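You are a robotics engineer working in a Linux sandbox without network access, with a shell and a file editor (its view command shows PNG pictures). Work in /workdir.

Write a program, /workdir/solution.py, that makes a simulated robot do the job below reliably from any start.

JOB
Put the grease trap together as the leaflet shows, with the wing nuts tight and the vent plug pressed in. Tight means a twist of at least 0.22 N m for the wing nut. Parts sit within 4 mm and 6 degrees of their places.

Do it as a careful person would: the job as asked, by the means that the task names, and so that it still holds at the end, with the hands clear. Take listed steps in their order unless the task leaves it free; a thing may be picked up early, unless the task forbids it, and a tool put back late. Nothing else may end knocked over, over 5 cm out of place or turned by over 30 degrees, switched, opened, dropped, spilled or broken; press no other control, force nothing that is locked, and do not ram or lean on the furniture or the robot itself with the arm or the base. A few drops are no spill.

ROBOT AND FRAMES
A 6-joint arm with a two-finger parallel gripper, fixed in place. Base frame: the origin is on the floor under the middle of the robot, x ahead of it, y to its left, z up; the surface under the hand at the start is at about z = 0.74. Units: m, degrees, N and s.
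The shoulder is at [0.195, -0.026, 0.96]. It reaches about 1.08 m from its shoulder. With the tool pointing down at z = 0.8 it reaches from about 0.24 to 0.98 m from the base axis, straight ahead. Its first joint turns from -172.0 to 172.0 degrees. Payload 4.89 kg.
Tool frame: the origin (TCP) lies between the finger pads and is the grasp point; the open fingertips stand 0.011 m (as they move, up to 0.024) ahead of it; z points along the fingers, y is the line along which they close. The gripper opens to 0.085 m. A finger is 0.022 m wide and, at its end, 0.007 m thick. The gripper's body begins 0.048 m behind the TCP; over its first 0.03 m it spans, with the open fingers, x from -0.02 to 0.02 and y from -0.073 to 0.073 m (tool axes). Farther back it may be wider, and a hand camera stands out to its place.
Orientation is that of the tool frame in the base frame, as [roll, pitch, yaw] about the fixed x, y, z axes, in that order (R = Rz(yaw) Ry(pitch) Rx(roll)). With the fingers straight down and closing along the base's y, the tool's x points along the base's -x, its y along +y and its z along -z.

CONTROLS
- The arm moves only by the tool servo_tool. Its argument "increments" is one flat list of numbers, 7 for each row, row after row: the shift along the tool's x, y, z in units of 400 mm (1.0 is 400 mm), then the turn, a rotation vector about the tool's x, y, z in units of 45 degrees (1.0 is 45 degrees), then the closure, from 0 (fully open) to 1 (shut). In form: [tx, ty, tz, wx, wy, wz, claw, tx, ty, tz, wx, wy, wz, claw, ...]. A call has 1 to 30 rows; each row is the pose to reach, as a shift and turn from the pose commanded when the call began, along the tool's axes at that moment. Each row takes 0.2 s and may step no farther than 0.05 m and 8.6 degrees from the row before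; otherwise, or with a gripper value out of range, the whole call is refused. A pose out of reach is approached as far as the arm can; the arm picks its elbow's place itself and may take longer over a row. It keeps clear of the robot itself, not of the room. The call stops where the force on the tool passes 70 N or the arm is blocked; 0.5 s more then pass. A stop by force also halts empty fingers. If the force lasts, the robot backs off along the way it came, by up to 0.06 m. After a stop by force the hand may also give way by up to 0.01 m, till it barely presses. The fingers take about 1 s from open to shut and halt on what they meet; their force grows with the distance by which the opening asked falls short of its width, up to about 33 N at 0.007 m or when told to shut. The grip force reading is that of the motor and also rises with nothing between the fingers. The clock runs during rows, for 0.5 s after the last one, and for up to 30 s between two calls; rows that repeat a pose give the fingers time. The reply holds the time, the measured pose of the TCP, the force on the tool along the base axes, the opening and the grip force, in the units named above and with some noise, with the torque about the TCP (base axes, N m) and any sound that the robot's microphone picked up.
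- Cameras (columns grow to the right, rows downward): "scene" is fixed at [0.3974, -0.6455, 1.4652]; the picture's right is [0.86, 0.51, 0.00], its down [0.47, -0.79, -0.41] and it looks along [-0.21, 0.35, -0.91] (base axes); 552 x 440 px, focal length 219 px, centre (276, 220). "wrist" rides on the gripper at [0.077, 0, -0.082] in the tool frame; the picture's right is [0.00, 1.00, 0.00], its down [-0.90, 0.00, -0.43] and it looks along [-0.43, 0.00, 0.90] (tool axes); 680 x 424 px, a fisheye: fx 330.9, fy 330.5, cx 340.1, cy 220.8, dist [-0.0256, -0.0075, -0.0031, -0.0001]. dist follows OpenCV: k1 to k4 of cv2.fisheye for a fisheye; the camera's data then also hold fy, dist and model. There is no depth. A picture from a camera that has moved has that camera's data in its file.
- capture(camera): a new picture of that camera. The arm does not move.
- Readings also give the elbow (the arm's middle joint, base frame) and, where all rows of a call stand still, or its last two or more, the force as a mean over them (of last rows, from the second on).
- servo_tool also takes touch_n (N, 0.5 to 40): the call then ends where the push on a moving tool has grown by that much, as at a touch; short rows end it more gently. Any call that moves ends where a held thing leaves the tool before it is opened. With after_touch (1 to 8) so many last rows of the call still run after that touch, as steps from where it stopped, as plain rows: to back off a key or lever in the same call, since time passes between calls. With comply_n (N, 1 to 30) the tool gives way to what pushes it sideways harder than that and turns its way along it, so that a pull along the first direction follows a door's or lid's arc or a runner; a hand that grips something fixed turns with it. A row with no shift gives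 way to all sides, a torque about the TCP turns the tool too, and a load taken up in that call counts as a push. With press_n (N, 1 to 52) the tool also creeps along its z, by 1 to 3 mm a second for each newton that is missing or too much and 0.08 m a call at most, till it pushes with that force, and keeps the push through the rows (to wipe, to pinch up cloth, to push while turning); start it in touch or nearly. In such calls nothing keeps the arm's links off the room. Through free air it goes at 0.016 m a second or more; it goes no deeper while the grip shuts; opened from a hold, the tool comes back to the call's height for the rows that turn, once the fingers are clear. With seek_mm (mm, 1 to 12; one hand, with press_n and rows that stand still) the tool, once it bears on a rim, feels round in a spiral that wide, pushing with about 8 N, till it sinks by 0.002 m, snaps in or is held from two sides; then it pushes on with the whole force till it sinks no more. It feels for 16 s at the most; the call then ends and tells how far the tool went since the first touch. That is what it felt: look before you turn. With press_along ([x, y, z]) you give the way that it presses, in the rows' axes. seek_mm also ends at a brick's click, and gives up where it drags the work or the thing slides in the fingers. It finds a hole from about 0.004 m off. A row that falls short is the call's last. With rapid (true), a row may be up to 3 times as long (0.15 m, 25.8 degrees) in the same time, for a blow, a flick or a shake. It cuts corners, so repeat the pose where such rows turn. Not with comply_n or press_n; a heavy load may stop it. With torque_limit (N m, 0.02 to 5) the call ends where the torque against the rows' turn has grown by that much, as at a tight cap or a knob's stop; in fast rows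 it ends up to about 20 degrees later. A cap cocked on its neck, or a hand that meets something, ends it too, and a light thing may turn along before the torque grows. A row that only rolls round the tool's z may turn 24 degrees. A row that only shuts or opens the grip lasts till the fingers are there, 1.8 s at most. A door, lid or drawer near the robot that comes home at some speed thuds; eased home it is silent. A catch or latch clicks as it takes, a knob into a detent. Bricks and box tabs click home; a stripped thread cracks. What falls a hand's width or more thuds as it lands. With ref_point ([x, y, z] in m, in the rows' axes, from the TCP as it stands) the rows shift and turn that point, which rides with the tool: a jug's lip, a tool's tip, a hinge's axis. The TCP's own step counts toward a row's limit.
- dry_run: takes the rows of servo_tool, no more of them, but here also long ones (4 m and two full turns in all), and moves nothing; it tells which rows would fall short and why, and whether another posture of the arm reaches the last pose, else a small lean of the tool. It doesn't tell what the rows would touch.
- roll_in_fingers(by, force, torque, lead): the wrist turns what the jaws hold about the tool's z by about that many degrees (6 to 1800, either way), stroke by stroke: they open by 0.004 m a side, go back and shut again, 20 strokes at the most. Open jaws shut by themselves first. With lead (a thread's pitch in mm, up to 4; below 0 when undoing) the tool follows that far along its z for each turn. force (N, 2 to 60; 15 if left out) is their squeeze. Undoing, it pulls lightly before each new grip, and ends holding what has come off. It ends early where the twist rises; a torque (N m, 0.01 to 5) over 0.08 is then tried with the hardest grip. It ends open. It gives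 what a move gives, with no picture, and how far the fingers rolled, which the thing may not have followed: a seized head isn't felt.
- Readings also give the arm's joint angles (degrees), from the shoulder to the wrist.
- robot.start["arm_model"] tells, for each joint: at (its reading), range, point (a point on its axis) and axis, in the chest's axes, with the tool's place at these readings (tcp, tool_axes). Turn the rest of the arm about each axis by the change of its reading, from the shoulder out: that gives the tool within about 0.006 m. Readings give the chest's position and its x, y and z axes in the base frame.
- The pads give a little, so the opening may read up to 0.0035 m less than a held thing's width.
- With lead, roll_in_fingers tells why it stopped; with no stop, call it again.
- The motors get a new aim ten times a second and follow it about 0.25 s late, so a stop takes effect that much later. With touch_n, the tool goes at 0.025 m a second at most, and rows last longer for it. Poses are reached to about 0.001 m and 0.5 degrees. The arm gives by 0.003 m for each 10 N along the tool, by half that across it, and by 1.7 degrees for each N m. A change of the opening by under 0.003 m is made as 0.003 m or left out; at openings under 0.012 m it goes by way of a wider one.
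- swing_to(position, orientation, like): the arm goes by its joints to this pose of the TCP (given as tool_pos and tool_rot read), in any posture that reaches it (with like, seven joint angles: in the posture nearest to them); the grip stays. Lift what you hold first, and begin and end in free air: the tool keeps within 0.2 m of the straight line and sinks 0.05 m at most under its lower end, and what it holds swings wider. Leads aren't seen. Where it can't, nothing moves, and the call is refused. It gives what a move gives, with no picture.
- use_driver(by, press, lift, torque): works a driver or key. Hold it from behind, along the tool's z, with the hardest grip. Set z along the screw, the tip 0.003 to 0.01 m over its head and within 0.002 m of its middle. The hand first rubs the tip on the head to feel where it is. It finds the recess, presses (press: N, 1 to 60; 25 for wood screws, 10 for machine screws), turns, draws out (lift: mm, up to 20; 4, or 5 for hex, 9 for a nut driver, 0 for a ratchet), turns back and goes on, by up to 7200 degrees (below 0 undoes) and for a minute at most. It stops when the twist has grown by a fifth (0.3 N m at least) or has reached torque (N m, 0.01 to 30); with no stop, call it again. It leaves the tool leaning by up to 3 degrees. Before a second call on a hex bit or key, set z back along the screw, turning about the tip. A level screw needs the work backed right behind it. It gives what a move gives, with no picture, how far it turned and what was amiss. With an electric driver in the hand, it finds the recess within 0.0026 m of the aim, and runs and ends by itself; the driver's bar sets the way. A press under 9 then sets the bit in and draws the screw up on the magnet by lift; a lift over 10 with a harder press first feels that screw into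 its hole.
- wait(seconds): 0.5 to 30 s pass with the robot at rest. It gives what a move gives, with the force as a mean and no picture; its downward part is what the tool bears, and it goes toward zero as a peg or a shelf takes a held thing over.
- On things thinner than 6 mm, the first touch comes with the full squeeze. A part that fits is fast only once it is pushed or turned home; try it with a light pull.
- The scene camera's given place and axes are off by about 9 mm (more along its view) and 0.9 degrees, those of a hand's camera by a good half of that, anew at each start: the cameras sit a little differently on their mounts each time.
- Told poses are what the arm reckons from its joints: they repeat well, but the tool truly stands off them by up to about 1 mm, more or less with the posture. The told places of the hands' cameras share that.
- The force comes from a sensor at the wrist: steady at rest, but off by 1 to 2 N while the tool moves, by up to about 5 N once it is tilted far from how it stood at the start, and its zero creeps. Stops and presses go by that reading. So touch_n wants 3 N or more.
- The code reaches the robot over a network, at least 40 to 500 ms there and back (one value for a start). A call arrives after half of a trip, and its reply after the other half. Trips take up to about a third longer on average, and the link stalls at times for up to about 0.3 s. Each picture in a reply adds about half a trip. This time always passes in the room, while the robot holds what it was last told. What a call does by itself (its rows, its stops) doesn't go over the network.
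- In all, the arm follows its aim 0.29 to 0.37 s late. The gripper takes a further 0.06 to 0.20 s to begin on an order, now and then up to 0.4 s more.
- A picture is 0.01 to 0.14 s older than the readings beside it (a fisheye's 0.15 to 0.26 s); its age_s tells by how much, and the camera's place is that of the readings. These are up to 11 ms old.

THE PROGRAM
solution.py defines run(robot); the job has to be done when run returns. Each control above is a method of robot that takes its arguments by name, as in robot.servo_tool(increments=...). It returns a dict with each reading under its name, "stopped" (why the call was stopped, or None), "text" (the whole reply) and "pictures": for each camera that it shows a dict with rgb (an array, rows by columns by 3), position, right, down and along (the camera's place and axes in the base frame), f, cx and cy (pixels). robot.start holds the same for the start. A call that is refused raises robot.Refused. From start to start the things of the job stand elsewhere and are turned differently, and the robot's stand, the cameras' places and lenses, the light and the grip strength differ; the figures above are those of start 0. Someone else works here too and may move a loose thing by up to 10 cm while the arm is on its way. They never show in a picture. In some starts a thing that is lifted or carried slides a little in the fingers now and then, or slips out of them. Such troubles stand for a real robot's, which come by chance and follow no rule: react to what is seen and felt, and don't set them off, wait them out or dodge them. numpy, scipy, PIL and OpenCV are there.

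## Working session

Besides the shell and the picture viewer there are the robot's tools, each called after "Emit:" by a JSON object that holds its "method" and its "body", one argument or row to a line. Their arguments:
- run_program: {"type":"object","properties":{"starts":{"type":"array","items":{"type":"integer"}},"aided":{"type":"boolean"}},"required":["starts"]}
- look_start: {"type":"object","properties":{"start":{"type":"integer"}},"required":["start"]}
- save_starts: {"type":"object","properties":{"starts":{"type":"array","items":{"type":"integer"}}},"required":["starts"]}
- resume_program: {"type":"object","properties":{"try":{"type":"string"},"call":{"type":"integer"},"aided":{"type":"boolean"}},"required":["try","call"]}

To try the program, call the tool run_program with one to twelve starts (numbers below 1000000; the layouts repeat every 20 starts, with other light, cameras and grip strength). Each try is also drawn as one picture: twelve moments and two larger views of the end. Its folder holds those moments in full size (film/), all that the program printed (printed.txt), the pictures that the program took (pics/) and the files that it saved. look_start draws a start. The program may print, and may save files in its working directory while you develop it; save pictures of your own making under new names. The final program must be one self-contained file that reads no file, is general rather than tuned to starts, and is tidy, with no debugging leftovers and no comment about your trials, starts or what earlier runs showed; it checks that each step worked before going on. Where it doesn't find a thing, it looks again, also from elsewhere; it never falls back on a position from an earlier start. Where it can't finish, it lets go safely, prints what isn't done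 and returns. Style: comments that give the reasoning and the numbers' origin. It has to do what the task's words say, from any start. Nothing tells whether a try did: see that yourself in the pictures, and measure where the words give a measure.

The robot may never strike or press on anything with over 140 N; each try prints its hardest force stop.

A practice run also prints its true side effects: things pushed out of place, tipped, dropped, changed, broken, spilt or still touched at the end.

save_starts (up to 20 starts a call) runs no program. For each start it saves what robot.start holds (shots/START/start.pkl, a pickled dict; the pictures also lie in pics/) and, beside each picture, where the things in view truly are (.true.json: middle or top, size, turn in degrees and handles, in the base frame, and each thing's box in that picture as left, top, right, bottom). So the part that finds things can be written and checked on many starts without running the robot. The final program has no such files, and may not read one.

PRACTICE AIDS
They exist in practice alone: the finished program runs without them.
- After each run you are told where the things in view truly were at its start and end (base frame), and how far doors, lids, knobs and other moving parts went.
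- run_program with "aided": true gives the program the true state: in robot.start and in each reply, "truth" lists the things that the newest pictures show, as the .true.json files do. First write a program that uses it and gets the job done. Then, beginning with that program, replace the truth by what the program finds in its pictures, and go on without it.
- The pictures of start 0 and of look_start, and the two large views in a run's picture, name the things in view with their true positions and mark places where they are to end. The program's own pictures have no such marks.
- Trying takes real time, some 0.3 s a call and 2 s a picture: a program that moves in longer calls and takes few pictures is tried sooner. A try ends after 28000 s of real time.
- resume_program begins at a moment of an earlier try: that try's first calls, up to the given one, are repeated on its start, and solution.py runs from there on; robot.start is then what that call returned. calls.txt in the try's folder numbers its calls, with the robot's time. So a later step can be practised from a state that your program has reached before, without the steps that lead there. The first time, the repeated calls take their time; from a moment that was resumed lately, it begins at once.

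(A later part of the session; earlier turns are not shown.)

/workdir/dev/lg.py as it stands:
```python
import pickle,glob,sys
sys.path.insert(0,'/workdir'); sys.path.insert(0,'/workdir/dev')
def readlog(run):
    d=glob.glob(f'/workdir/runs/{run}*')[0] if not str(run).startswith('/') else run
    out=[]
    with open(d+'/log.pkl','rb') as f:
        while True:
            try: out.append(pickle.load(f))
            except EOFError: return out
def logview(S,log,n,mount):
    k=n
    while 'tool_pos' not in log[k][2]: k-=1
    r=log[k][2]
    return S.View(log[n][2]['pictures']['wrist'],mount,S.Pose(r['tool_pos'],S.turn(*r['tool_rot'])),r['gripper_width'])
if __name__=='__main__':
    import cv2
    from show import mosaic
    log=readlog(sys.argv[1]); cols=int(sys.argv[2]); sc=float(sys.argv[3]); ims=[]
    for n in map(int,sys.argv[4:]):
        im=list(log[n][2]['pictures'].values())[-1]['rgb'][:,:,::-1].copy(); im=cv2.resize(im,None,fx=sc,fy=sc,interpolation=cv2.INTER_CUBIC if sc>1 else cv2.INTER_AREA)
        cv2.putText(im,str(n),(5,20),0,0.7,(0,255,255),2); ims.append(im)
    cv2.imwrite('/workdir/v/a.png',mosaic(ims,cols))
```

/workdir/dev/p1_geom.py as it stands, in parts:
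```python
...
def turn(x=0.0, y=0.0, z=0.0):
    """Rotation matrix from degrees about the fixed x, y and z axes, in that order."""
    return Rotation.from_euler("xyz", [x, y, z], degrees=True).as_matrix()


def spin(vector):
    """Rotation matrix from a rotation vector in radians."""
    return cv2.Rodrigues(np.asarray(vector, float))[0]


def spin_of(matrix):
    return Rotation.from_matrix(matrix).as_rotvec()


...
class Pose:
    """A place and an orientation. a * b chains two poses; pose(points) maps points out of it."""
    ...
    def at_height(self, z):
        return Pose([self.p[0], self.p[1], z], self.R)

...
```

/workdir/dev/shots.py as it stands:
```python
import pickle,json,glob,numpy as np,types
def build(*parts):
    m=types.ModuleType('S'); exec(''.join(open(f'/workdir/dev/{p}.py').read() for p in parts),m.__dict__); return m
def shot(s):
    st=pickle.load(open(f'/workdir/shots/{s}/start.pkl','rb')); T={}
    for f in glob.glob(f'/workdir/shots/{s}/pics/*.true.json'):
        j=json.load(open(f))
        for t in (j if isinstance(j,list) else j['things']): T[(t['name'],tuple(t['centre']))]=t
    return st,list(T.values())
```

Emit:
{"method": "run_program", "body": {
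  "starts": [0,2,3,4,5,6,7,8,9,10],
  "aided": true
}}

```text
start 0: the program ran to its end; ended at 827 s after 288 calls; force stops 0; side effects: none; picture: runs/010_start0/film.png
truly, at the start (base frame, m): grease trap tank middle [0.356, -0.631, 0.806], turned -137.0 degrees; blue baffle middle [0.22, -0.901, 0.791], turned -51.0 degrees; yellow baffle middle [0.144, -0.808, 0.791], turned -51.0 degrees; green baffle middle [0.182, -0.854, 0.791], turned -51.0 degrees; strainer basket middle [0.109, -0.726, 0.789], turned -141.0 degrees; skimming cup middle [0.028, -0.793, 0.776], turned -141.0 degrees; inlet pipe middle [0.118, -0.965, 0.771], turned -141.0 degrees; outlet pipe middle [0.064, -0.9, 0.786], turned -141.0 degrees; trap lid middle [0.696, -0.358, 0.771], turned 12.0 degrees; wing nut middle [0.352, -0.459, 0.751], turned 45.0 degrees; wing nut middle [0.487, -0.44, 0.754], turned -133.0 degrees; wing nut middle [0.531, -0.481, 0.754], turned -133.0 degrees; wing nut middle [0.575, -0.522, 0.754], turned -133.0 degrees; vent plug middle [0.618, -0.563, 0.758], turned -133.0 degrees
truly, at the end (base frame, m): grease trap tank middle [0.356, -0.631, 0.806], turned -137.0 degrees; trap lid middle [0.357, -0.631, 0.871], turned -137.0 degrees; wing nut middle [0.288, -0.761, 0.867], turned 153.0 degrees; wing nut middle [0.487, -0.44, 0.754], turned -133.0 degrees; wing nut middle [0.531, -0.481, 0.754], turned -133.0 degrees; wing nut middle [0.574, -0.522, 0.754], turned -133.0 degrees; vent plug middle [0.618, -0.563, 0.758], turned -133.0 degrees; grease trap parts tray middle [0.585, -0.423, 0.748], turned -133.0 degrees; grease trap leaflet middle [0.634, -0.806, 0.873], turned -136.0 degrees
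Stopped, as the fingers met something on the way down to the wing nut. Not done: wing nut, wing nut, wing nut, vent plug.

start 2: the program ran to its end; ended at 1072 s after 415 calls; force stops 0; side effects: none; picture: runs/010_start2/film.png
truly, at the start (base frame, m): grease trap tank middle [0.528, 0.494, 0.806], turned 51.0 degrees; blue baffle middle [0.842, 0.399, 0.791], turned 47.0 degrees; yellow baffle middle [0.76, 0.311, 0.791], turned 47.0 degrees; green baffle middle [0.801, 0.355, 0.791], turned 47.0 degrees; strainer basket middle [0.684, 0.266, 0.789], turned -43.0 degrees; skimming cup middle [0.761, 0.194, 0.776], turned -43.0 degrees; inlet pipe middle [0.919, 0.307, 0.771], turned -43.0 degrees; outlet pipe middle [0.862, 0.244, 0.786], turned -43.0 degrees; trap lid middle [0.316, 0.838, 0.771], turned -156.0 degrees; wing nut middle [0.359, 0.507, 0.751], turned 83.0 degrees; wing nut middle [0.368, 0.621, 0.754], turned -45.0 degrees; wing nut middle [0.411, 0.663, 0.754], turned -45.0 degrees; wing nut middle [0.453, 0.706, 0.754], turned -45.0 degrees; vent plug middle [0.495, 0.748, 0.758], turned -45.0 degrees
truly, at the end (base frame, m): grease trap tank middle [0.528, 0.494, 0.806], turned 51.0 degrees; green baffle middle [0.576, 0.552, 0.797], turned 51.0 degrees; trap lid middle [0.527, 0.493, 0.871], turned 51.0 degrees; wing nut middle [0.404, 0.416, 0.873], turned 54.0 degrees; wing nut middle [0.479, 0.356, 0.867], turned -106.0 degrees; wing nut middle [0.577, 0.631, 0.867], turned -75.0 degrees; wing nut middle [0.652, 0.571, 0.867], turned -75.0 degrees; vent plug middle [0.495, 0.748, 0.758], turned -45.0 degrees; grease trap leaflet middle [0.847, 0.661, 0.873], turned -43.0 degrees; grease trap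 parts tray middle [0.796, 0.284, 0.752], turned -43.0 degrees; grease trap parts tray middle [0.354, 0.72, 0.748], turned -45.0 degrees
Stopped, as the wing nut couldn't be made out from near by. Not done: wing nut, vent plug.

start 3: the program ran to its end; ended at 850 s after 273 calls; force stops 0; side effects: none; picture: runs/010_start3/film.png
truly, at the start (base frame, m): grease trap tank middle [0.696, 0.004, 0.806], turned -87.0 degrees; blue baffle middle [0.84, -0.265, 0.791], turned 0.0 degrees; yellow baffle middle [0.72, -0.265, 0.791], turned 0.0 degrees; green baffle middle [0.78, -0.265, 0.791], turned 0.0 degrees; strainer basket middle [0.635, -0.24, 0.789], turned -90.0 degrees; skimming cup middle [0.635, -0.345, 0.776], turned -90.0 degrees; inlet pipe middle [0.825, -0.385, 0.771], turned -90.0 degrees; outlet pipe middle [0.74, -0.385, 0.786], turned -90.0 degrees; trap lid middle [0.593, 0.388, 0.77], turned 171.0 degrees; wing nut middle [0.581, 0.252, 0.754], turned -90.0 degrees; wing nut middle [0.641, 0.252, 0.754], turned -90.0 degrees; vent plug middle [0.821, 0.253, 0.758], turned -90.0 degrees; grease trap parts tray middle [0.725, -0.31, 0.752], turned -90.0 degrees
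truly, at the end (base frame, m): grease trap tank middle [0.696, 0.004, 0.806], turned -88.0 degrees; trap lid middle [0.694, 0.005, 0.871], turned -88.0 degrees; wing nut middle [0.579, 0.253, 0.754], turned -90.0 degrees; wing nut middle [0.639, 0.253, 0.754], turned -90.0 degrees; wing nut middle [0.699, 0.253, 0.754], turned -90.0 degrees; wing nut middle [0.749, -0.132, 0.867], turned 21.0 degrees; vent plug middle [0.819, 0.252, 0.758], turned -90.0 degrees; grease trap parts tray middle [0.699, 0.332, 0.748], turned -90.0 degrees
Stopped, as the fingers met something on the way down to the wing nut. Not done: wing nut, wing nut, wing nut, vent plug.

start 4: the program ran to its end; ended at 1019 s after 344 calls; force stops 0; side effects: none; picture: runs/010_start4/film.png
truly, at the start (base frame, m): grease trap tank middle [0.586, -0.273, 0.806], turned -5.0 degrees; blue baffle middle [0.719, -0.481, 0.791], turned 23.0 degrees; yellow baffle middle [0.608, -0.527, 0.791], turned 23.0 degrees; green baffle middle [0.664, -0.504, 0.791], turned 23.0 degrees; strainer basket middle [0.52, -0.537, 0.789], turned -67.0 degrees; skimming cup middle [0.561, -0.634, 0.776], turned -67.0 degrees; inlet pipe middle [0.752, -0.597, 0.771], turned -67.0 degrees; outlet pipe middle [0.673, -0.63, 0.786], turned -67.0 degrees; trap lid middle [0.569, 0.14, 0.771], turned 32.0 degrees; wing nut middle [0.524, -0.072, 0.754], turned -149.0 degrees; wing nut middle [0.589, -0.013, 0.754], turned -69.0 degrees; wing nut middle [0.645, 0.008, 0.754], turned -69.0 degrees; wing nut middle [0.701, 0.03, 0.754], turned -69.0 degrees; vent plug middle [0.757, 0.052, 0.758], turned -69.0 degrees; grease trap parts tray middle [0.617, 0.083, 0.748], turned -69.0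 degrees
truly, at the end (base frame, m): grease trap tank middle [0.587, -0.276, 0.806], turned -4.0 degrees; trap lid middle [0.587, -0.275, 0.871], turned -4.0 degrees; wing nut middle [0.721, -0.332, 0.867], turned -165.0 degrees; wing nut middle [0.584, -0.014, 0.754], turned -68.0 degrees; wing nut middle [0.727, -0.236, 0.867], turned 15.0 degrees; wing nut middle [0.446, -0.315, 0.867], turned -7.0 degrees; vent plug middle [0.753, 0.049, 0.758], turned -69.0 degrees; grease trap parts tray middle [0.613, 0.082, 0.748], turned -69.0 degrees
Stopped, as the fingers missed the wing nut. Not done: wing nut, vent plug.

start 5: the program ran to its end; ended at 697 s after 264 calls; force stops 0; side effects: none; picture: runs/010_start5/film.png
truly, at the start (base frame, m): grease trap tank middle [0.646, -0.116, 0.806], turned 173.0 degrees; blue baffle middle [0.809, -0.357, 0.791], turned -2.0 degrees; yellow baffle middle [0.689, -0.352, 0.791], turned -2.0 degrees; green baffle middle [0.749, -0.355, 0.791], turned -2.0 degrees; strainer basket middle [0.605, -0.324, 0.789], turned -92.0 degrees; skimming cup middle [0.601, -0.429, 0.776], turned -92.0 degrees; inlet pipe middle [0.79, -0.476, 0.771], turned -92.0 degrees; outlet pipe middle [0.705, -0.473, 0.786], turned -92.0 degrees; trap lid middle [0.695, 0.346, 0.771], turned 67.0 degrees; wing nut middle [0.558, 0.048, 0.751], turned -116.0 degrees; vent plug middle [0.845, 0.13, 0.758], turned -90.0 degrees
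truly, at the end (base frame, m): grease trap tank middle [0.646, -0.115, 0.806], turned 173.0 degrees; trap lid middle [0.647, -0.115, 0.871], turned 173.0 degrees; wing nut middle [0.558, 0.048, 0.751], turned -116.0 degrees; wing nut middle [0.667, 0.126, 0.754], turned -89.0 degrees; wing nut middle [0.503, -0.147, 0.867], turned 11.0 degrees; wing nut middle [0.778, 0.129, 0.754], turned -91.0 degrees; vent plug middle [0.839, 0.129, 0.758], turned -91.0 degrees; grease trap parts tray middle [0.719, 0.209, 0.748], turned -91.0 degrees
Stopped, as the wing nut didn't go into its place. Not done: wing nut, wing nut, wing nut, vent plug.

start 6: the program ran to its end; ended at 283 s after 90 calls; force stops 0; side effects: none; picture: runs/010_start6/film.png
truly, at the start (base frame, m): grease trap tank middle [0.456, 0.483, 0.806], turned 40.0 degrees; blue baffle middle [0.707, 0.372, 0.791], turned 51.0 degrees; yellow baffle middle [0.631, 0.279, 0.791], turned 51.0 degrees; green baffle middle [0.669, 0.325, 0.791], turned 51.0 degrees; strainer basket middle [0.557, 0.229, 0.789], turned -39.0 degrees; skimming cup middle [0.639, 0.163, 0.776], turned -39.0 degrees; inlet pipe middle [0.79, 0.284, 0.771], turned -39.0 degrees; outlet pipe middle [0.736, 0.219, 0.786], turned -39.0 degrees; trap lid middle [0.296, 0.835, 0.768], turned 42.0 degrees; wing nut middle [0.235, 0.382, 0.751], turned -144.0 degrees; wing nut middle [0.283, 0.641, 0.754], turned -47.0 degrees; wing nut middle [0.327, 0.681, 0.754], turned -47.0 degrees; wing nut middle [0.371, 0.722, 0.754], turned -47.0 degrees; vent plug middle [0.415, 0.763, 0.758], turned -47.0 degrees; grease trap parts tray middle [0.669, 0.254, 0.752], turned -39.0 degrees
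truly, at the end (base frame, m): grease trap tank middle [0.456, 0.483, 0.806], turned 40.0 degrees; blue baffle middle [0.707, 0.372, 0.791], turned 51.0 degrees; yellow baffle middle [0.453, 0.482, 0.797], turned 41.0 degrees; green baffle middle [0.691, 0.306, 0.791], turned 51.0 degrees; strainer basket middle [0.557, 0.229, 0.789], turned -39.0 degrees; skimming cup middle [0.639, 0.163, 0.776], turned -39.0 degrees; inlet pipe middle [0.79, 0.284, 0.771], turned -39.0 degrees; outlet pipe middle [0.736, 0.219, 0.786], turned -39.0 degrees; trap lid middle [0.296, 0.835, 0.768], turned 42.0 degrees; wing nut middle [0.235, 0.382, 0.751], turned -144.0 degrees; wing nut middle [0.283, 0.641, 0.754], turned -47.0 degrees; wing nut middle [0.327, 0.681, 0.754], turned -47.0 degrees; wing nut middle [0.371, 0.722, 0.754], turned -47.0 degrees; vent plug middle [0.415, 0.763, 0.758], turned -47.0 degrees; grease trap parts tray middle [0.669, 0.254, 0.752], turned -39.0 degrees; grease trap leaflet middle [0.743, 0.637, 0.873], turned -44.0 degrees
Stopped, as the green baffle didn't go into its place. Not done: green baffle, blue baffle, strainer basket, skimming cup, outlet pipe, inlet pipe, lid, wing nut, wing nut, wing nut, wing nut, vent plug.

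start 7: the program ran to its end; ended at 700 s after 268 calls; force stops 0; side effects: none; picture: runs/010_start7/film.png
truly, at the start (base frame, m): grease trap tank middle [0.656, -0.209, 0.806], turned -26.0 degrees; blue baffle middle [0.795, -0.472, 0.791], turned 11.0 degrees; yellow baffle middle [0.678, -0.495, 0.791], turned 11.0 degrees; green baffle middle [0.736, -0.484, 0.791], turned 11.0 degrees; strainer basket middle [0.589, -0.488, 0.789], turned -79.0 degrees; skimming cup middle [0.61, -0.591, 0.776], turned -79.0 degrees; inlet pipe middle [0.804, -0.593, 0.771], turned -79.0 degrees; outlet pipe middle [0.721, -0.609, 0.786], turned -79.0 degrees; trap lid middle [0.785, 0.187, 0.771], turned 19.0 degrees; wing nut middle [0.465, 0.012, 0.751], turned 29.0 degrees; wing nut middle [0.665, 0.03, 0.754], turned -90.0 degrees; wing nut middle [0.725, 0.03, 0.754], turned -90.0 degrees; wing nut middle [0.785, 0.03, 0.754], turned -90.0 degrees
truly, at the end (base frame, m): grease trap tank middle [0.656, -0.208, 0.806], turned -26.0 degrees; trap lid middle [0.656, -0.208, 0.871], turned -27.0 degrees; wing nut middle [0.465, 0.012, 0.751], turned 29.0 degrees; wing nut middle [0.667, 0.03, 0.754], turned -90.0 degrees; wing nut middle [0.801, -0.225, 0.867], turned 23.0 degrees; wing nut middle [0.793, 0.025, 0.756], turned -94.0 degrees; vent plug middle [0.847, 0.03, 0.758], turned -90.0 degrees; grease trap parts tray middle [0.727, 0.11, 0.748], turned -90.0 degrees; grease trap leaflet middle [1.022, -0.172, 0.873], turned -91.0 degrees
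Stopped, as the wing nut didn't go into its place. Not done: wing nut, wing nut, wing nut, vent plug.

start 8: the program ran to its end; ended at 237 s after 89 calls; force stops 0; side effects: none; picture: runs/010_start8/film.png
truly, at the start (base frame, m): grease trap tank middle [0.638, -0.103, 0.806], turned -38.0 degrees; blue baffle middle [0.817, -0.405, 0.791], turned -4.0 degrees; yellow baffle middle [0.698, -0.396, 0.791], turned -4.0 degrees; green baffle middle [0.758, -0.4, 0.791], turned -4.0 degrees; strainer basket middle [0.615, -0.364, 0.789], turned -94.0 degrees; skimming cup middle [0.607, -0.469, 0.776], turned -94.0 degrees; inlet pipe middle [0.793, -0.523, 0.771], turned -94.0 degrees; outlet pipe middle [0.708, -0.517, 0.786], turned -94.0 degrees; trap lid middle [0.814, 0.304, 0.771], turned -5.0 degrees; wing nut middle [0.5, 0.159, 0.751], turned -143.0 degrees; wing nut middle [0.665, 0.13, 0.754], turned -90.0 degrees; wing nut middle [0.725, 0.13, 0.754], turned -90.0 degrees; wing nut middle [0.785, 0.13, 0.754], turned -90.0 degrees; vent plug middle [0.845, 0.13, 0.758], turned -90.0 degrees
truly, at the end (base frame, m): grease trap tank middle [0.638, -0.103, 0.806], turned -38.0 degrees; blue baffle middle [0.817, -0.405, 0.791], turned -4.0 degrees; yellow baffle middle [0.634, -0.102, 0.797], turned 142.0 degrees; green baffle middle [0.716, -0.374, 0.761], turned -98.0 degrees; strainer basket middle [0.615, -0.364, 0.789], turned -94.0 degrees; skimming cup middle [0.607, -0.469, 0.776], turned -94.0 degrees; inlet pipe middle [0.793, -0.523, 0.771], turned -94.0 degrees; outlet pipe middle [0.708, -0.517, 0.786], turned -94.0 degrees; trap lid middle [0.814, 0.304, 0.771], turned -5.0 degrees; grease trap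 parts tray middle [0.699, -0.441, 0.752], turned -94.0 degrees; grease trap leaflet middle [1.003, -0.112, 0.873], turned -88.0 degrees
Stopped, as the green baffle didn't go into its place. Not done: green baffle, blue baffle, strainer basket, skimming cup, outlet pipe, inlet pipe, lid, wing nut, wing nut, wing nut, wing nut, vent plug.

start 9: the program ran to its end; ended at 226 s after 71 calls; force stops 0; side effects: none; picture: runs/010_start9/film.png
truly, at the start (base frame, m): grease trap tank middle [0.542, 0.472, 0.806], turned -111.0 degrees; blue baffle middle [0.799, 0.364, 0.791], turned 41.0 degrees; yellow baffle middle [0.709, 0.285, 0.791], turned 41.0 degrees; green baffle middle [0.754, 0.324, 0.791], turned 41.0 degrees; strainer basket middle [0.628, 0.248, 0.789], turned -49.0 degrees; skimming cup middle [0.697, 0.169, 0.776], turned -49.0 degrees; inlet pipe middle [0.867, 0.264, 0.771], turned -49.0 degrees; outlet pipe middle [0.803, 0.208, 0.786], turned -49.0 degrees; trap lid middle [0.338, 0.863, 0.771], turned 6.0 degrees; wing nut middle [0.293, 0.485, 0.751], turned 178.0 degrees; wing nut middle [0.378, 0.633, 0.754], turned -45.0 degrees; wing nut middle [0.421, 0.675, 0.754], turned -45.0 degrees; wing nut middle [0.463, 0.718, 0.754], turned -45.0 degrees; vent plug middle [0.505, 0.76, 0.758], turned -45.0 degrees; grease trap parts tray middle [0.364, 0.732, 0.748], turned -45.0 degrees
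truly, at the end (base frame, m): grease trap tank middle [0.542, 0.472, 0.806], turned -111.0 degrees; blue baffle middle [0.799, 0.364, 0.791], turned 41.0 degrees; yellow baffle middle [0.73, 0.26, 0.791], turned 41.0 degrees; green baffle middle [0.754, 0.324, 0.791], turned 41.0 degrees; strainer basket middle [0.628, 0.248, 0.789], turned -49.0 degrees; skimming cup middle [0.697, 0.169, 0.776], turned -49.0 degrees; inlet pipe middle [0.867, 0.264, 0.771], turned -49.0 degrees; outlet pipe middle [0.803, 0.208, 0.786], turned -49.0 degrees; trap lid middle [0.338, 0.863, 0.771], turned 6.0 degrees; wing nut middle [0.293, 0.485, 0.751], turned 178.0 degrees; vent plug middle [0.505, 0.76, 0.758], turned -45.0 degrees; grease trap parts tray middle [0.742, 0.254, 0.752], turned -49.0 degrees; grease trap leaflet middle [0.82, 0.644, 0.873], turned -55.0 degrees
Stopped, as the yellow baffle didn't go into its place. Not done: yellow baffle, green baffle, blue baffle, strainer basket, skimming cup, outlet pipe, inlet pipe, lid, wing nut, wing nut, wing nut, wing nut, vent plug.

start 10: the program ran to its end; ended at 248 s after 77 calls; force stops 0; side effects: none; picture: runs/010_start10/film.png
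truly, at the start (base frame, m): grease trap tank middle [0.557, 0.006, 0.806], turned 9.0 degrees; blue baffle middle [0.668, -0.232, 0.791], turned 8.0 degrees; yellow baffle middle [0.549, -0.247, 0.791], turned 8.0 degrees; green baffle middle [0.608, -0.24, 0.791], turned 8.0 degrees; strainer basket middle [0.461, -0.234, 0.789], turned -82.0 degrees; skimming cup middle [0.475, -0.338, 0.776], turned -82.0 degrees; inlet pipe middle [0.669, -0.352, 0.771], turned -82.0 degrees; outlet pipe middle [0.585, -0.364, 0.786], turned -82.0 degrees; trap lid middle [0.565, 0.389, 0.771], turned -9.0 degrees; wing nut middle [0.485, 0.188, 0.754], turned -160.0 degrees; wing nut middle [0.555, 0.234, 0.754], turned -89.0 degrees; wing nut middle [0.615, 0.236, 0.754], turned -89.0 degrees; wing nut middle [0.675, 0.237, 0.754], turned -89.0 degrees; vent plug middle [0.735, 0.239, 0.758], turned -89.0 degrees; grease trap leaflet middle [0.897, -0.055, 0.873], turned -94.0 degrees; grease trap parts tray middle [0.56, -0.291, 0.752], turned -82.0 degrees
truly, at the end (base frame, m): grease trap tank middle [0.557, 0.006, 0.806], turned 9.0 degrees; blue baffle middle [0.668, -0.232, 0.791], turned 8.0 degrees; yellow baffle middle [0.544, -0.221, 0.791], turned 5.0 degrees; green baffle middle [0.608, -0.24, 0.791], turned 8.0 degrees; strainer basket middle [0.461, -0.234, 0.789], turned -82.0 degrees; skimming cup middle [0.475, -0.338, 0.776], turned -82.0 degrees; inlet pipe middle [0.669, -0.352, 0.771], turned -82.0 degrees; outlet pipe middle [0.585, -0.364, 0.786], turned -82.0 degrees; trap lid middle [0.565, 0.389, 0.771], turned -9.0 degrees; grease trap parts tray middle [0.56, -0.291, 0.752], turned -82.0 degrees; grease trap leaflet middle [0.897, -0.055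, 0.873], turned -94.0 degrees
Stopped, as the yellow baffle didn't go into its place. Not done: yellow baffle, green baffle, blue baffle, strainer basket, skimming cup, outlet pipe, inlet pipe, lid, wing nut, wing nut, wing nut, wing nut, vent plug.
```

```bash
cd /workdir/runs; cat > ../dev/cl.py <<'E'
import sys,re
# compact log: cl.py RUN first last [all]
L=open(f'/workdir/runs/{sys.argv[1]}/calls.log').read().split('\n'); n=0
for l in L:
    if l[:1].isdigit(): n=int(l.split()[0])
    if not int(sys.argv[2])<=n<=int(sys.argv[3]): continue
    if 'capture' in l: continue
    if l[:1].isdigit() and len(sys.argv)<5 and not ('touch_n' in l or 'press_n' in l or 'stopped' in l): continue
    l=re.sub(r"stopped in row (\d+): ",r"@\1 ",l).replace("'press_along': ''","").replace("'","").replace(', ',' ').replace('; the commanded pose is now the measured one','')
    l=re.sub(r' t[\d.]+ ',' ',l); l=re.sub(r' g[\d.]+ j[-\d.]+','',l)
    print((f'{n}' if l[:1]=='#' else '')+l[:230])
E
python3 ../dev/cl.py 010_start10 15 45
```

```text
16# matches yellow baffle [([548.2 -246.5 838.9 | 0.03 -0.00 97.68] (0.89) 138)]
16# plan yellow baffle cost 2.2 tilt 0 j6 41
18# near [548.2 -246.5 838.9 | -0.03 0.00 -82.32] [548.5 -246.5 838.2 | -0.02 0.00 -82.35] 0.95 276 1.0 138
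18#    truth-est [1. 0. 0.] yaw 0 tilt 0 est tilt 0
20 r13 {touch_n: 5} p[0.5482 -0.2467 0.8444] [-179.8 -0.1 97.7] F[-0.2 -0.2 0.2] M0.01 w0.0197 
22# in hand [-1.3 -0.1 3.3 | -0.08 -0.68 0.02] 1.0 93
22#    truth-est [ 1. -0.  0.] yaw 0 tilt 0 est tilt 0
25# in hand [2.1 -0.1 0.8 | -0.06 -0.00 0.10] 0.99 91
25#    truth-est [ 1. -0.  1.] yaw 0 tilt 0 est tilt 0
25# slid 4.6 [3.4 -0.0 -2.6 | 0.02 0.67 0.09]
25# follow [0.1 0.2 0.0 | 0.00 0.00 0.05] 0.99 184 ([0.1 0.2 0.0 | 0.00 0.00 0.05] (0.99) 184)
27 r4 {touch_n: 5} p[0.5527 0.0102 0.9564] [180.0 0.5 98.7] F[0.1 0.1 0.1] M0.01 w0.0027 
29 r30 {touch_n: 5} p[0.5529 0.0098 0.9544] [180.0 0.5 98.7] F[0.0 0.3 0.0] M0.01 w0.0027 @4 TOUCH
29# down [0.1 0.1 101.3 | 0.01 0.07 0.12]
30 r8 {press_n: 8  seek_mm: 5} p[0.5587 0.009 0.9454] [179.9 -3.9 102.7] F[0.06 -1.52 7.26] M0.05 w0.0027 the tool went since the first touch: [0.0052 -0.0003 -0.0089]
30# sought [1.1 5.9 92.0 | 0.12 4.47 4.13]
30# TROUBLE the yellow baffle didnt go into its place
33# in hand [2.4 -0.0 1.4 | -0.18 5.14 -0.13] 0.99 89
33#    truth-est [-6. -0.  4.] yaw -0 tilt 6 est tilt 0
33# slid 9.6 [3.3 0.0 -2.0 | -0.11 5.82 -0.14]
33# follow [-0.0 -0.3 0.0 | 0.00 0.00 -0.01] 0.97 184 ([-0.0 -0.3 0.0 | 0.00 0.00 -0.01] (0.97) 184)
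35 r4 {touch_n: 5} p[0.551 0.0148 0.9544] [179.7 6.7 98.2] F[0.2 0.8 0.4] M0.02 w0.0027 
39 r30 {touch_n: 5} p[0.5527 0.0146 0.9533] [-179.8 6.6 98.8] F[0.1 0.2 0.4] M0.02 w0.0027 @4 TOUCH
39# down [-0.6 0.7 98.9 | -0.28 -0.21 0.07]
40 r8 {press_n: 8  seek_mm: 5} p[0.5531 0.0144 0.945] [-179.7 2.2 102.0] F[0.2 -1.26 7.38] M0.0 w0.0027 the tool went since the first touch: [0.0002 0.0003 -0.008]
40# sought [-1.1 1.4 90.0 | -0.39 4.19 3.26]
40# TROUBLE the yellow baffle didnt go into its place
43# in hand [0.2 -0.2 3.0 | 0.07 2.31 0.01] 0.99 87
43#    truth-est [-8. -0.  6.] yaw 0 tilt 6 est tilt 0
43# slid 4.8 [1.3 -0.1 -0.3 | 0.14 2.99 0.00]
43# follow [-0.0 0.2 0.0 | 0.00 0.00 -0.00] 0.98 192 ([-0.0 0.2 0.0 | 0.00 0.00 -0.00] (0.98) 192)
45 r4 {touch_n: 5} p[0.5519 0.0158 0.9547] [179.9 10.0 98.8] F[0.3 0.3 -0.2] M0.03 w0.0027 
```

```bash
cd /workdir/runs; for s in 0 2 3 4 5 6 7 8 9; do echo "== $s"; python3 ../dev/cl.py 010_start$s 0 999 | grep -E "# (TROUBLE|slid|feel|tight|run down|lid)" | sed -E 's/# slid ([0-9.]+) .*/ s\1/; s/# feel ([a-z]+) ?[a-z]* / \1:/; s/# TROUBLE the (.{22}).*/ !\1/; s/# run down ([0-9]+).*/ run\1/; s/# tight ([0-9.]+).*/ T\1/; s/# lid (.*)/ LID\1/' | tr '\n' ';' | cut -c1-900; echo; done; grep -h -o -E "(heard|slid|slipped|left the)[^|]*" 010_*/calls.log | grep -v "^slid [0-9]" | sort | uniq -c
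```

```text
== 0
25 s8.9;31 !yellow baffle didnt go;34 s6.7;41 !yellow baffle didnt go;44 s5.6;50 !yellow baffle didnt go;53 s18.0;63 yellow:0.4;74 s7.0;82 !green baffle didnt go ;85 s3.0;93 green:0.0;104 s2.3;112 blue:0.2;123 s0.4;131 strainer:0.7;142 s0.9;149 skimming:0.2;160 s1.3;167 outlet:0.6;182 s3.8;189 inlet:0.5;200 s1.7;208 lid:1.9;210 LID[-1.3 0.1 3.0 | 0.00 0.00 0.04] 0.88 170;221 s2.4;243 run2241;250 T0.380;257 !fingers met something ;264 !fingers met something ;271 !fingers met something ;278 !fingers met something ;285 !fingers met something ;

== 2
25 s2.6;35 yellow:-0.2;46 s4.1;56 green:-0.1;67 s1.5;77 blue:0.1;88 s3.7;96 strainer:0.5;107 s1.0;115 skimming:-0.1;126 s2.1;135 outlet:0.3;146 s2.0;155 inlet:0.3;166 s1.6;176 lid:1.5;178 LID[0.0 0.8 3.0 | 0.00 0.00 0.01] 0.72 166;189 s2.5;210 run2244;217 T0.390;229 s0.8;251 run2229;258 T0.360;270 s3.1;293 run2251;301 T0.330;313 s2.5;324 run269;324 !wing nut doesnt run do;345 !wing nut couldnt be ma;370 !wing nut couldnt be ma;387 !wing nut couldnt be ma;412 !wing nut couldnt be ma;

== 3
25 s1.7;35 yellow:-0.1;46 s1.8;51 !green baffle didnt go ;54 s3.2;62 green:-0.2;73 s2.1;83 blue:-0.1;94 s1.2;103 strainer:0.4;114 s1.5;123 skimming:-0.2;134 s1.3;143 outlet:0.2;154 s1.3;164 inlet:0.4;175 s1.8;184 lid:1.4;186 LID[-1.1 -0.6 3.0 | 0.00 0.00 0.10] 0.93 171;197 s2.1;220 run2229;229 T0.360;236 !fingers met something ;243 !fingers met something ;250 !fingers met something ;257 !fingers met something ;270 !fingers met something ;

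== 4
25 s2.5;33 yellow:-0.2;44 s2.0;52 green:-0.1;63 s4.2;71 blue:-0.2;82 s6.2;91 strainer:0.3;102 s0.8;109 skimming:-0.2;120 s2.3;129 outlet:-0.1;140 s2.9;148 inlet:-0.0;159 s1.0;167 lid:1.4;169 LID[-1.0 1.0 3.0 | 0.00 0.00 0.30] 0.78 172;180 s2.5;200 run2231;209 T0.450;221 s4.1;243 run2224;252 T0.450;264 s1.4;287 run2238;296 T0.340;305 !fingers missed the win;314 !fingers missed the win;323 !fingers missed the win;332 !fingers missed the win;341 !fingers missed the win;

== 5
25 s1.5;34 yellow:0.2;45 s1.4;53 green:-0.1;64 s0.8;72 blue:0.2;83 s4.1;90 strainer:0.6;101 s1.0;108 skimming:-0.1;119 s1.1;128 outlet:0.3;139 s0.9;148 inlet:0.5;159 s0.9;169 lid:1.7;171 LID[-0.8 -0.3 3.0 | 0.00 0.00 -0.13] 0.8 165;182 s4.1;205 run2233;213 T0.380;226 s6.3;233 !wing nut didnt go into;236 s3.2;239 !wing nut didnt go into;242 s1.1;245 !wing nut didnt go into;248 s1.7;251 !wing nut didnt go into;254 s1.9;257 !wing nut didnt go into;

== 6
25 s2.5;28 !yellow baffle didnt go;31 s4.7;41 yellow:-0.2;52 s2.6;55 !green baffle didnt go ;58 s4.3;61 !green baffle didnt go ;64 s8.7;67 !green baffle didnt go ;70 s6.5;75 !green baffle didnt go ;78 s2.4;83 !green baffle didnt go ;

== 7
25 s2.6;34 yellow:0.6;45 s2.4;53 green:0.7;64 s1.5;72 blue:0.8;83 s0.9;92 strainer:0.8;103 s0.9;110 skimming:0.7;121 s0.5;128 outlet:1.1;139 s1.3;146 inlet:0.8;157 s0.7;166 lid:2.1;168 LID[-1.0 -0.0 3.0 | 0.00 0.00 -0.74] 0.79 169;179 s3.1;202 run2236;210 T0.370;222 s4.0;229 !wing nut didnt go into;232 s1.6;237 !wing nut didnt go into;240 s1.2;245 !wing nut didnt go into;248 s1.2;253 !wing nut didnt go into;256 s1.4;261 !wing nut didnt go into;

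== 8
25 s2.5;35 yellow:0.0;46 s4.1;49 !green baffle didnt go ;52 s3.4;57 !green baffle didnt go ;60 s5.9;65 !green baffle didnt go ;68 s5.7;73 !green baffle didnt go ;76 s5.0;82 !green baffle didnt go ;

== 9
25 s16.7;32 !yellow baffle didnt go;35 s7.9;42 !yellow baffle didnt go;45 s7.7;48 !yellow baffle didnt go;51 s6.7;54 !yellow baffle didnt go;57 s1.5;64 !yellow baffle didnt go;

      1 left the tool; the commanded pose is now the measured one
```

```bash
cd /workdir/runs; python3 ../dev/cl.py 010_start0 0 999 | grep -n "plan wing" | head -3; python3 ../dev/cl.py 010_start0 228 250 | cut -c1-200
```

```text
205:210# plan wing nut cost 14.2 tilt 20 j6 59
207:212# plan wing nut cost 14.0 tilt 20 j6 60
227:251# plan wing nut cost 5.9 tilt 0 j6 78
231 r5 {press_n: 4 } p[0.2893 -0.7606 0.891] [-179.8 0.2 -166.7] F[0.14 -0.55 3.51] M-0.02 w0.0133 
232 r11 {press_n: 4 torque_limit: 0.15} p[0.2885 -0.7604 0.8901] [179.7 0.0 -68.0] F[-2.0 -1.8 3.0] M0.03 w0.0133 
243 r21 {torque_limit: 0.12} p[0.2899 -0.7612 0.8845] [179.9 0.0 -15.5] F[0.6 -0.9 1.2] M-0.11 w0.0133 @19 the torque grew by the amount asked
243# run down 2241 @19 the torque grew by the amount asked
250# tight 0.380 idle -0.010
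```

```bash
cd /workdir/runs; python3 ../dev/cl.py 010_start0 251 258 | cut -c1-250; echo; python3 ../dev/cl.py 010_start4 297 306 a | cut -c1-200; echo; python3 ../dev/cl.py 010_start5 214 234 | cut -c1-200 | grep -v plan; echo; python3 ../dev/cl.py 010_start2 313 324 | cut -c1-200
```

```text
251# plan wing nut cost 5.9 tilt 0 j6 78
253# matches wing nut [([488.1 -439.3 753.2 | 0.00 0.00 47.00] (0.96) 72) ([532.3 -480.7 752.4 | 0.00 0.00 47.73] (0.9) 70) ([576.5 -522.0 752.5 | 0.00 0.00 47.07] (0.99) 71)]
253# plan wing nut cost 6.8 tilt 0 j6 77
255# near [576.5 -522.0 752.5 | 0.00 0.00 -132.93] [575.4 -520.8 755.3 | 0.00 0.00 -131.75] 0.84 122 0.72 50
255#    truth-est [ 1.  0. -1.] yaw -1 tilt 0 est tilt 0
257 r11 {touch_n: 5} p[0.5641 -0.507 0.7883] [179.9 -0.2 50.8] F[0.8 0.9 1.9] M0.01 w0.0296 @8 TOUCH
257# TROUBLE the fingers met something on the way down to the wing nut
258# plan wing nut cost 6.8 tilt 0 j6 77

297 r2  p[0.7212 -0.3327 0.8836] [180.0 0.0 170.2] F[-0.34 -0.77 -0.52] M-0.01 w0.0461 
297# plan wing nut cost 3.8 tilt 0 j6 53
298 r16  p[0.5079 -0.0521 0.9572] [179.9 0.1 -154.3] F[0.6 -1.01 0.18] M-0.02 w0.0847 
299# matches wing nut [([586.4 -12.7 752.6 | 0.00 0.00 108.53] (0.78) 72)]
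299# plan wing nut cost 3.9 tilt 0 j6 55
300 r20  p[0.5571 -0.027 0.802] [-179.9 -0.1 113.9] F[-0.5 -0.7 0.8] M0.0 w0.0304 
301# near [586.4 -12.7 752.6 | 0.00 0.00 -71.47] [584.8 -13.7 754.7 | 0.00 0.00 -68.46] 0.79 127 0.8 55
301#    truth-est [-0. -1. -0.] yaw -1 tilt 0 est tilt 0
302 r2  p[0.5554 -0.0279 0.8021] [-179.9 -0.1 116.9] F[-0.3 -0.3 -0.8] M0.0 w0.0304 
303 r11 {touch_n: 5} p[0.5556 -0.028 0.7733] [-179.9 -0.2 116.9] F[-0.4 -0.1 -0.1] M-0.01 w0.0304 @11 TOUCH
304 r2  p[0.5557 -0.028 0.7733] [-179.9 -0.1 116.9] F[-0.58 -0.19 0.26] M0.0 w0.0 
305 r2  p[0.5557 -0.028 0.7733] [-179.9 -0.1 116.9] F[-0.58 -0.32 0.26] M-0.01 w0.0299 
305# TROUBLE the fingers missed the wing nut
306 r17  p[0.5554 -0.0284 0.9297] [-179.9 -0.1 116.9] F[-0.4 -0.1 -0.7] M-0.02 w0.0299 
306# plan wing nut cost 3.9 tilt 0 j6 55

216# matches wing nut [([667.5 130.0 752.2 | 0.00 0.00 90.25] (0.91) 70) ([788.1 129.8 753.2 | 0.00 0.00 91.73] (0.88) 72)]
218# near [667.5 130.0 752.2 | 0.00 0.00 -89.75] [666.0 129.8 755.1 | 0.00 0.00 -89.24] 0.77 142 0.74 72
218#    truth-est [-0. -1. -1.] yaw -1 tilt 0 est tilt 0
220 r11 {touch_n: 5} p[0.657 0.1348 0.7724] [-179.9 -0.3 92.4] F[0.3 0.3 0.3] M0.01 w0.0303 
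222# in hand [2.1 0.6 -2.1 | -0.23 0.86 -0.25] 0.81 52
222#    truth-est [-1. -1.  0.] yaw 1 tilt 1 est tilt 0
226# in hand [-2.0 0.1 2.4 | 0.21 0.37 -0.13] 0.88 51
226#    truth-est [-0. -0.  0.] yaw 0 tilt 1 est tilt 0
226# slid 6.3 [-4.1 -0.5 4.5 | 0.44 -0.49 0.12]
226# follow [0.2 0.0 0.0 | 0.00 0.00 -0.14] 0.8 108 ([0.2 0.0 0.0 | 0.00 0.00 -0.17] (0.78) 108)
228 r3 {touch_n: 5} p[0.7854 -0.0777 0.9] [-179.9 -0.7 -95.5] F[-0.5 -0.3 -0.6] M0.0 w0.0133 
232 r7 {touch_n: 5} p[0.7878 -0.0847 0.9004] [-179.5 -1.0 -96.5] F[-0.8 0.0 -0.5] M-0.01 w0.0133 @4 TOUCH
232# down [0.9 0.6 12.8 | -0.06 0.21 0.63]
233 r8 {press_n: 8  seek_mm: 5} p[0.7878 -0.0883 0.8915] [-179.5 -0.9 -96.6] F[-0.86 -0.63 5.47] M0.0 w0.0133 the tool went since the first touch: [-0.0001 -0.0039 -0.0086] | @8 it sank and bears agai
233# sought [-2.6 0.1 3.9 | -0.06 0.11 0.53]
233# TROUBLE the wing nut didnt go into its place

313# in hand [-0.3 1.9 0.3 | 0.15 -1.43 -0.55] 0.24 59
313#    truth-est [-0.  0. -1.] yaw -0 tilt 0 est tilt 0
313# slid 2.5 [-1.1 1.8 1.3 | 0.05 -0.36 -0.28]
313# follow [0.4 -0.0 0.0 | 0.00 0.00 -0.18] 0.88 110 ([0.4 -0.0 0.0 | 0.00 0.00 -0.18] (0.89) 110)
315 r3 {touch_n: 5} p[0.411 0.4079 0.906] [-180.0 -9.8 -37.9] F[0.5 0.0 0.8] M0.01 w0.0133 
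319 r7 {touch_n: 5} p[0.4072 0.4142 0.8946] [180.0 -9.8 -39.4] F[1.2 0.7 1.2] M0.01 w0.0133 @7 TOUCH
319# down [-0.8 0.1 0.9 | 0.00 -0.00 0.38]
323 r5 {press_n: 4 } p[0.4089 0.4131 0.8921] [-179.7 0.1 -38.3] F[3.53 5.61 3.25] M-0.03 w0.0133 
324 r12 {press_n: 4 torque_limit: 0.15} p[0.4005 0.4103 0.8916] [178.9 -0.7 -125.1] F[0.9 -0.6 1.2] M-0.03 w0.0133 @5 the torque grew by the amount asked
324# run down 269 @5 the torque grew by the amount asked
324# TROUBLE the wing nut doesnt run down its thread
```

```bash
cd /workdir/dev; cat > t14.py <<'E'
import sys
from shots import *
from lg import *
S=build('p1_geom')
log=readlog(sys.argv[1]); st=log[0][2]; aim=S.Pose(st['tool_pos'],S.turn(*st['tool_rot']))
for n,(name,kw,d) in enumerate(log):
    if name!='servo_tool': continue
    r=np.reshape(kw['increments'],(-1,7))[-1]; want=aim*S.Pose(r[:3]*0.4,S.spin(np.radians(r[3:6]*45))); got=S.Pose(d['tool_pos'],S.turn(*d['tool_rot']))
    if kw.keys()&{'seek_mm'} or (d['stopped'] and "row's line" not in d['text']): aim=got
    elif d['stopped'] or 'press_n' in kw: aim=want.at_height(got.p[2])
    else: aim=want
    if int(sys.argv[2])<=n<=int(sys.argv[3]):
        print(n,[k for k in kw if k!='increments'],'S' if d['stopped'] else '',((got.p-aim.p)*1000).round(1),np.degrees(S.spin_of(got.R@aim.R.T)).round(1),d['moment'][2],d['gripper_width'])
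E
python3 t14.py 010_start0 240 254; python3 t14.py 010_start4 198 213; python3 t14.py 010_start2 30 62 | cut -c1-70
```

```text
240 ['torque_limit']  [-0.2 -1.8 -1.4] [-0.1  0.1 -0.3] 0.02 0.0133
241 ['torque_limit']  [-0.3 -1.5 -0.9] [-0.4  0.2 -0.1] 0.01 0.0133
242 ['torque_limit']  [-0.4 -1.5 -0.8] [-0.2  0.   0. ] 0.02 0.0133
243 ['torque_limit'] S [0. 0. 0.] [0. 0. 0.] -0.11 0.0133
244 []  [-0.1  0.1  0.1] [-0.   0.   2.6] -0.01 0.0464
245 []  [-0.1  0.   0.1] [-0.  -0.2  2.6] -0.01 0.0464
246 []  [0.  0.1 0.1] [-0.  -0.1  2.5] 0.0 0.0133
247 []  [ 0.  -0.2  0.1] [-0.1 -0.2  3.1] 0.09 0.014
248 []  [-0.5 -0.1  0.1] [0.2 0.1 2.8] 0.1 0.014
249 []  [-0.7 -0.2  0.2] [0.1 0.1 3.2] 0.27 0.014
250 []  [-0.8 -0.2  0.2] [0.1 0.1 3.4] 0.37 0.014
251 []  [-0.7 -0.2  0.2] [0.1 0.1 2.9] -0.01 0.046
252 []  [-13.6  11.3   0.3] [ 0.1 -0.1  2.7] -0.02 0.0852
254 []  [-11.6  13.3   0.6] [ 0.1 -0.1  2.7] 0.0 0.0296
198 ['torque_limit']  [-1.   0.  -1.3] [ 0.   0.5 -0. ] 0.02 0.0133
199 ['torque_limit']  [-1.   0.  -1.2] [ 0.   0.5 -0.3] 0.02 0.0133
200 ['torque_limit'] S [0. 0. 0.] [0. 0. 0.] -0.15 0.0133
201 []  [-0.2 -0.2  0. ] [ 0.  -0.   1.2] -0.02 0.0464
202 []  [-0.2 -0.1  0. ] [ 0.1 -0.   1.5] -0.01 0.0464
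203 []  [-0.2 -0.2  0.1] [ 0.1 -0.   1.5] -0.04 0.0133
204 []  [-0.1 -0.1  0. ] [ 0.2 -0.   1.9] 0.14 0.0136
205 []  [-0.1 -0.1  0. ] [ 0.2 -0.1  1.7] 0.12 0.0136
206 []  [-0.5 -0.2  0. ] [0.2 0.2 1.4] 0.06 0.0139
207 []  [-0.3 -0.1  0. ] [0.3 0.1 1.9] 0.18 0.0139
208 []  [-0.3 -0.1  0. ] [0.2 0.1 1.9] 0.3 0.0139
209 []  [-0.3 -0.1  0. ] [0.2 0.  2.2] 0.44 0.0139
210 []  [-0.3 -0.1  0. ] [0.2 0.  1.5] 0.0 0.0461
211 []  [-6.2 -2.3  0.6] [0.2 0.1 1.5] -0.01 0.0847
213 []  [-7.2 -1.3  0. ] [-0.   0.   1.5] 0.01 0.0304
30 []  [-0.3  0.3  0.6] [0.1 0.1 0.1] 0.01 0.0029
31 ['touch_n']  [0.4 0.1 0.7] [0.1 0.1 0.1] -0.01 0.0029
32 ['touch_n'] S [0.4 0.1 0. ] [0.2 0.1 0.1] 0.0 0.0029
33 []  [0.4 0.1 0. ] [0.2 0.1 0.1] 0.0 0.0202
34 []  [0.3 0.  0.3] [-0.1 -0.2 -0.1] -0.01 0.0
35 ['touch_n'] S [0.2 0.1 0. ] [-0.1 -0.2 -0.1] 0.0 0.0
36 []  [ 0.3 -0.3 -0.1] [ 0.1  0.1 -0. ] -0.02 0.0853
38 []  [ 0.2  0.2 -0.3] [-0.2  0.2 -0. ] 0.01 0.0202
40 []  [-0.1  0.3 -0.2] [ 0.1 -0.1  0.2] 0.03 0.0202
41 ['touch_n']  [ 0.1  0.2 -0.5] [ 0.1 -0.1  0.2] 0.0 0.0202
42 []  [-0.   0.1 -0.6] [ 0.  -0.   0.1] -0.02 0.0029
44 []  [-0.2  0.2 -0.5] [ 0.  -0.   0.1] -0.01 0.0029
45 []  [0.4 0.4 0.3] [ 0.1  0.  -0.2] 0.0 0.0029
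47 []  [ 0.2  0.2 -0. ] [0.1 0.1 0.1] 0.01 0.0029
48 ['touch_n']  [0.4 0.4 0.3] [0.1 0.1 0.1] 0.03 0.0029
49 []  [0.4 0.4 0.5] [0.1 0.1 0.1] 0.02 0.0029
50 []  [ 0.5  0.8 -0.2] [0.1 0.1 0.1] 0.01 0.0029
51 []  [ 0.  -0.1  0.5] [0.1 0.1 0.1] 0.01 0.0029
52 ['touch_n'] S [ 0.8 -0.1  0. ] [ 0.  -0.   0.1] -0.01 0.0029
53 ['press_n', 'press_along', 'seek_mm']  [0. 0. 0.] [0. 0. 0.] 0.0 0.
54 []  [-0.1 -0.1  0.1] [ 0.  -0.1  0. ] 0.01 0.0202
55 []  [ 1.7  0.5 -4. ] [-0.  -0.2 -0.1] 0.01 0.0
56 ['touch_n'] S [1.6 0.6 0. ] [ 0.  -0.1 -0.1] 0.01 0.0
57 []  [1.5 0.7 0.7] [ 0.  -0.1  0.2] -0.02 0.0853
59 []  [1.4 1.4 0.8] [-0.1 -0.1  0.2] 0.02 0.0202
61 []  [1.1 1.  1. ] [-0.  -0.2  0.2] 0.02 0.0202
62 ['touch_n']  [1.1 0.9 0.5] [-0.  -0.2  0.2] 0.0 0.0202
```

```bash
cd /workdir/runs; python3 - <<'E'
import re
for s in (0,2,3,4,5,6,7,8,9,10):
    L=open(f'010_start{s}/calls.log').read().split('\n'); out=[]; part=None; k=0
    for i,l in enumerate(L):
        if l.startswith('# near'): k=0; nr=re.search(r'\[(.*)\]',L[i+1]).group(1).replace('.','').split() if 'truth' in L[i+1] else ''
        if l.startswith('# plan'): part=l.split()[2][:3]
        if l.startswith('# in hand'):
            k+=1
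            if k==1: t0=L[i+1]
            if k==2:
                f=lambda t:np.array(re.search(r'\[(.*)\]',t).group(1).split(),float) if 'truth' in t else np.zeros(3)
                import numpy as np
                d=f(L[i+1])-f(t0); tl=re.search(r'tilt (\d+)',L[i+1])
                out.append(part+('' if np.abs(d).max()<1.5 else str(d))+('' if not tl or int(tl.group(1))<2 else ' tilt'+tl.group(1)))
    print(s,' '.join(out))
E
grep -B3 -A3 "left the tool" 010_*/calls.log | cut -c1-260; grep -h "left the tool" 010_*/calls.txt | head -2
```

```text
0 yel gre[ -1.   2. -15.] tilt3 blu str ski out inl lid win tilt12
2 yel gre blu str ski out inl lid win win win tilt2 win
3 yel gre blu str ski out tilt2 inl[ 1. -1. -3.] tilt2 lid win
4 yel gre blu[ 0.  0. -3.] str[ 1.  1. -6.] ski out inl lid win win win
5 yel gre blu str ski out inl lid win win
6 yel[ 0.  0. -8.] gre[ 0. -1. -6.]
7 yel gre blu str ski out inl lid win win
8 yel gre
9 yel
10 yel
010_start2/calls.log-324 t857.7 r12 {'press_n': 4, 'torque_limit': 0.15} p[0.4005, 0.4103, 0.8916] [178.9, -0.7, -125.1] F[0.9, -0.6, 1.2] M-0.03 w0.0133 g26.4 j-19.5 stopped in row 5: the torque grew by the amount asked; the commanded pose is now the measured
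010_start2/calls.log-# run down 269 stopped in row 5: the torque grew by the amount asked; the commanded pose is now the measured one
010_start2/calls.log-# TROUBLE the wing nut doesn't run down its thread
010_start2/calls.log:325 t859.1 r5  p[0.3996, 0.4111, 0.9281] [179.2, -0.5, -124.4] F[-0.2, 0.9, 0.4] M0.01 w0.0 g21.6 j-20.0 stopped in row 5: the held thing left the tool; the commanded pose is now the measured one
010_start2/calls.log-326 t863.8 r14  p[0.333, 0.7233, 1.0879] [-179.9, -5.1, -133.5] F[0.31, 0.35, 0.22] M0.02 w0.085 g0.0 j12.5 
010_start2/calls.log-327 capture wrist real1280 
010_start2/calls.log-328 t867.8 r16  p[0.329, 0.7236, 1.0883] [179.8, -5.1, -43.3] F[-0.17, 0.44, 0.39] M-0.02 w0.085 g0.0 j-75.5 
```

```bash
cd /workdir; python3 dev/lg.py 010_start4 4 0.6 22 25 82 102 120 159 177 180
```

```text
(no output)
```

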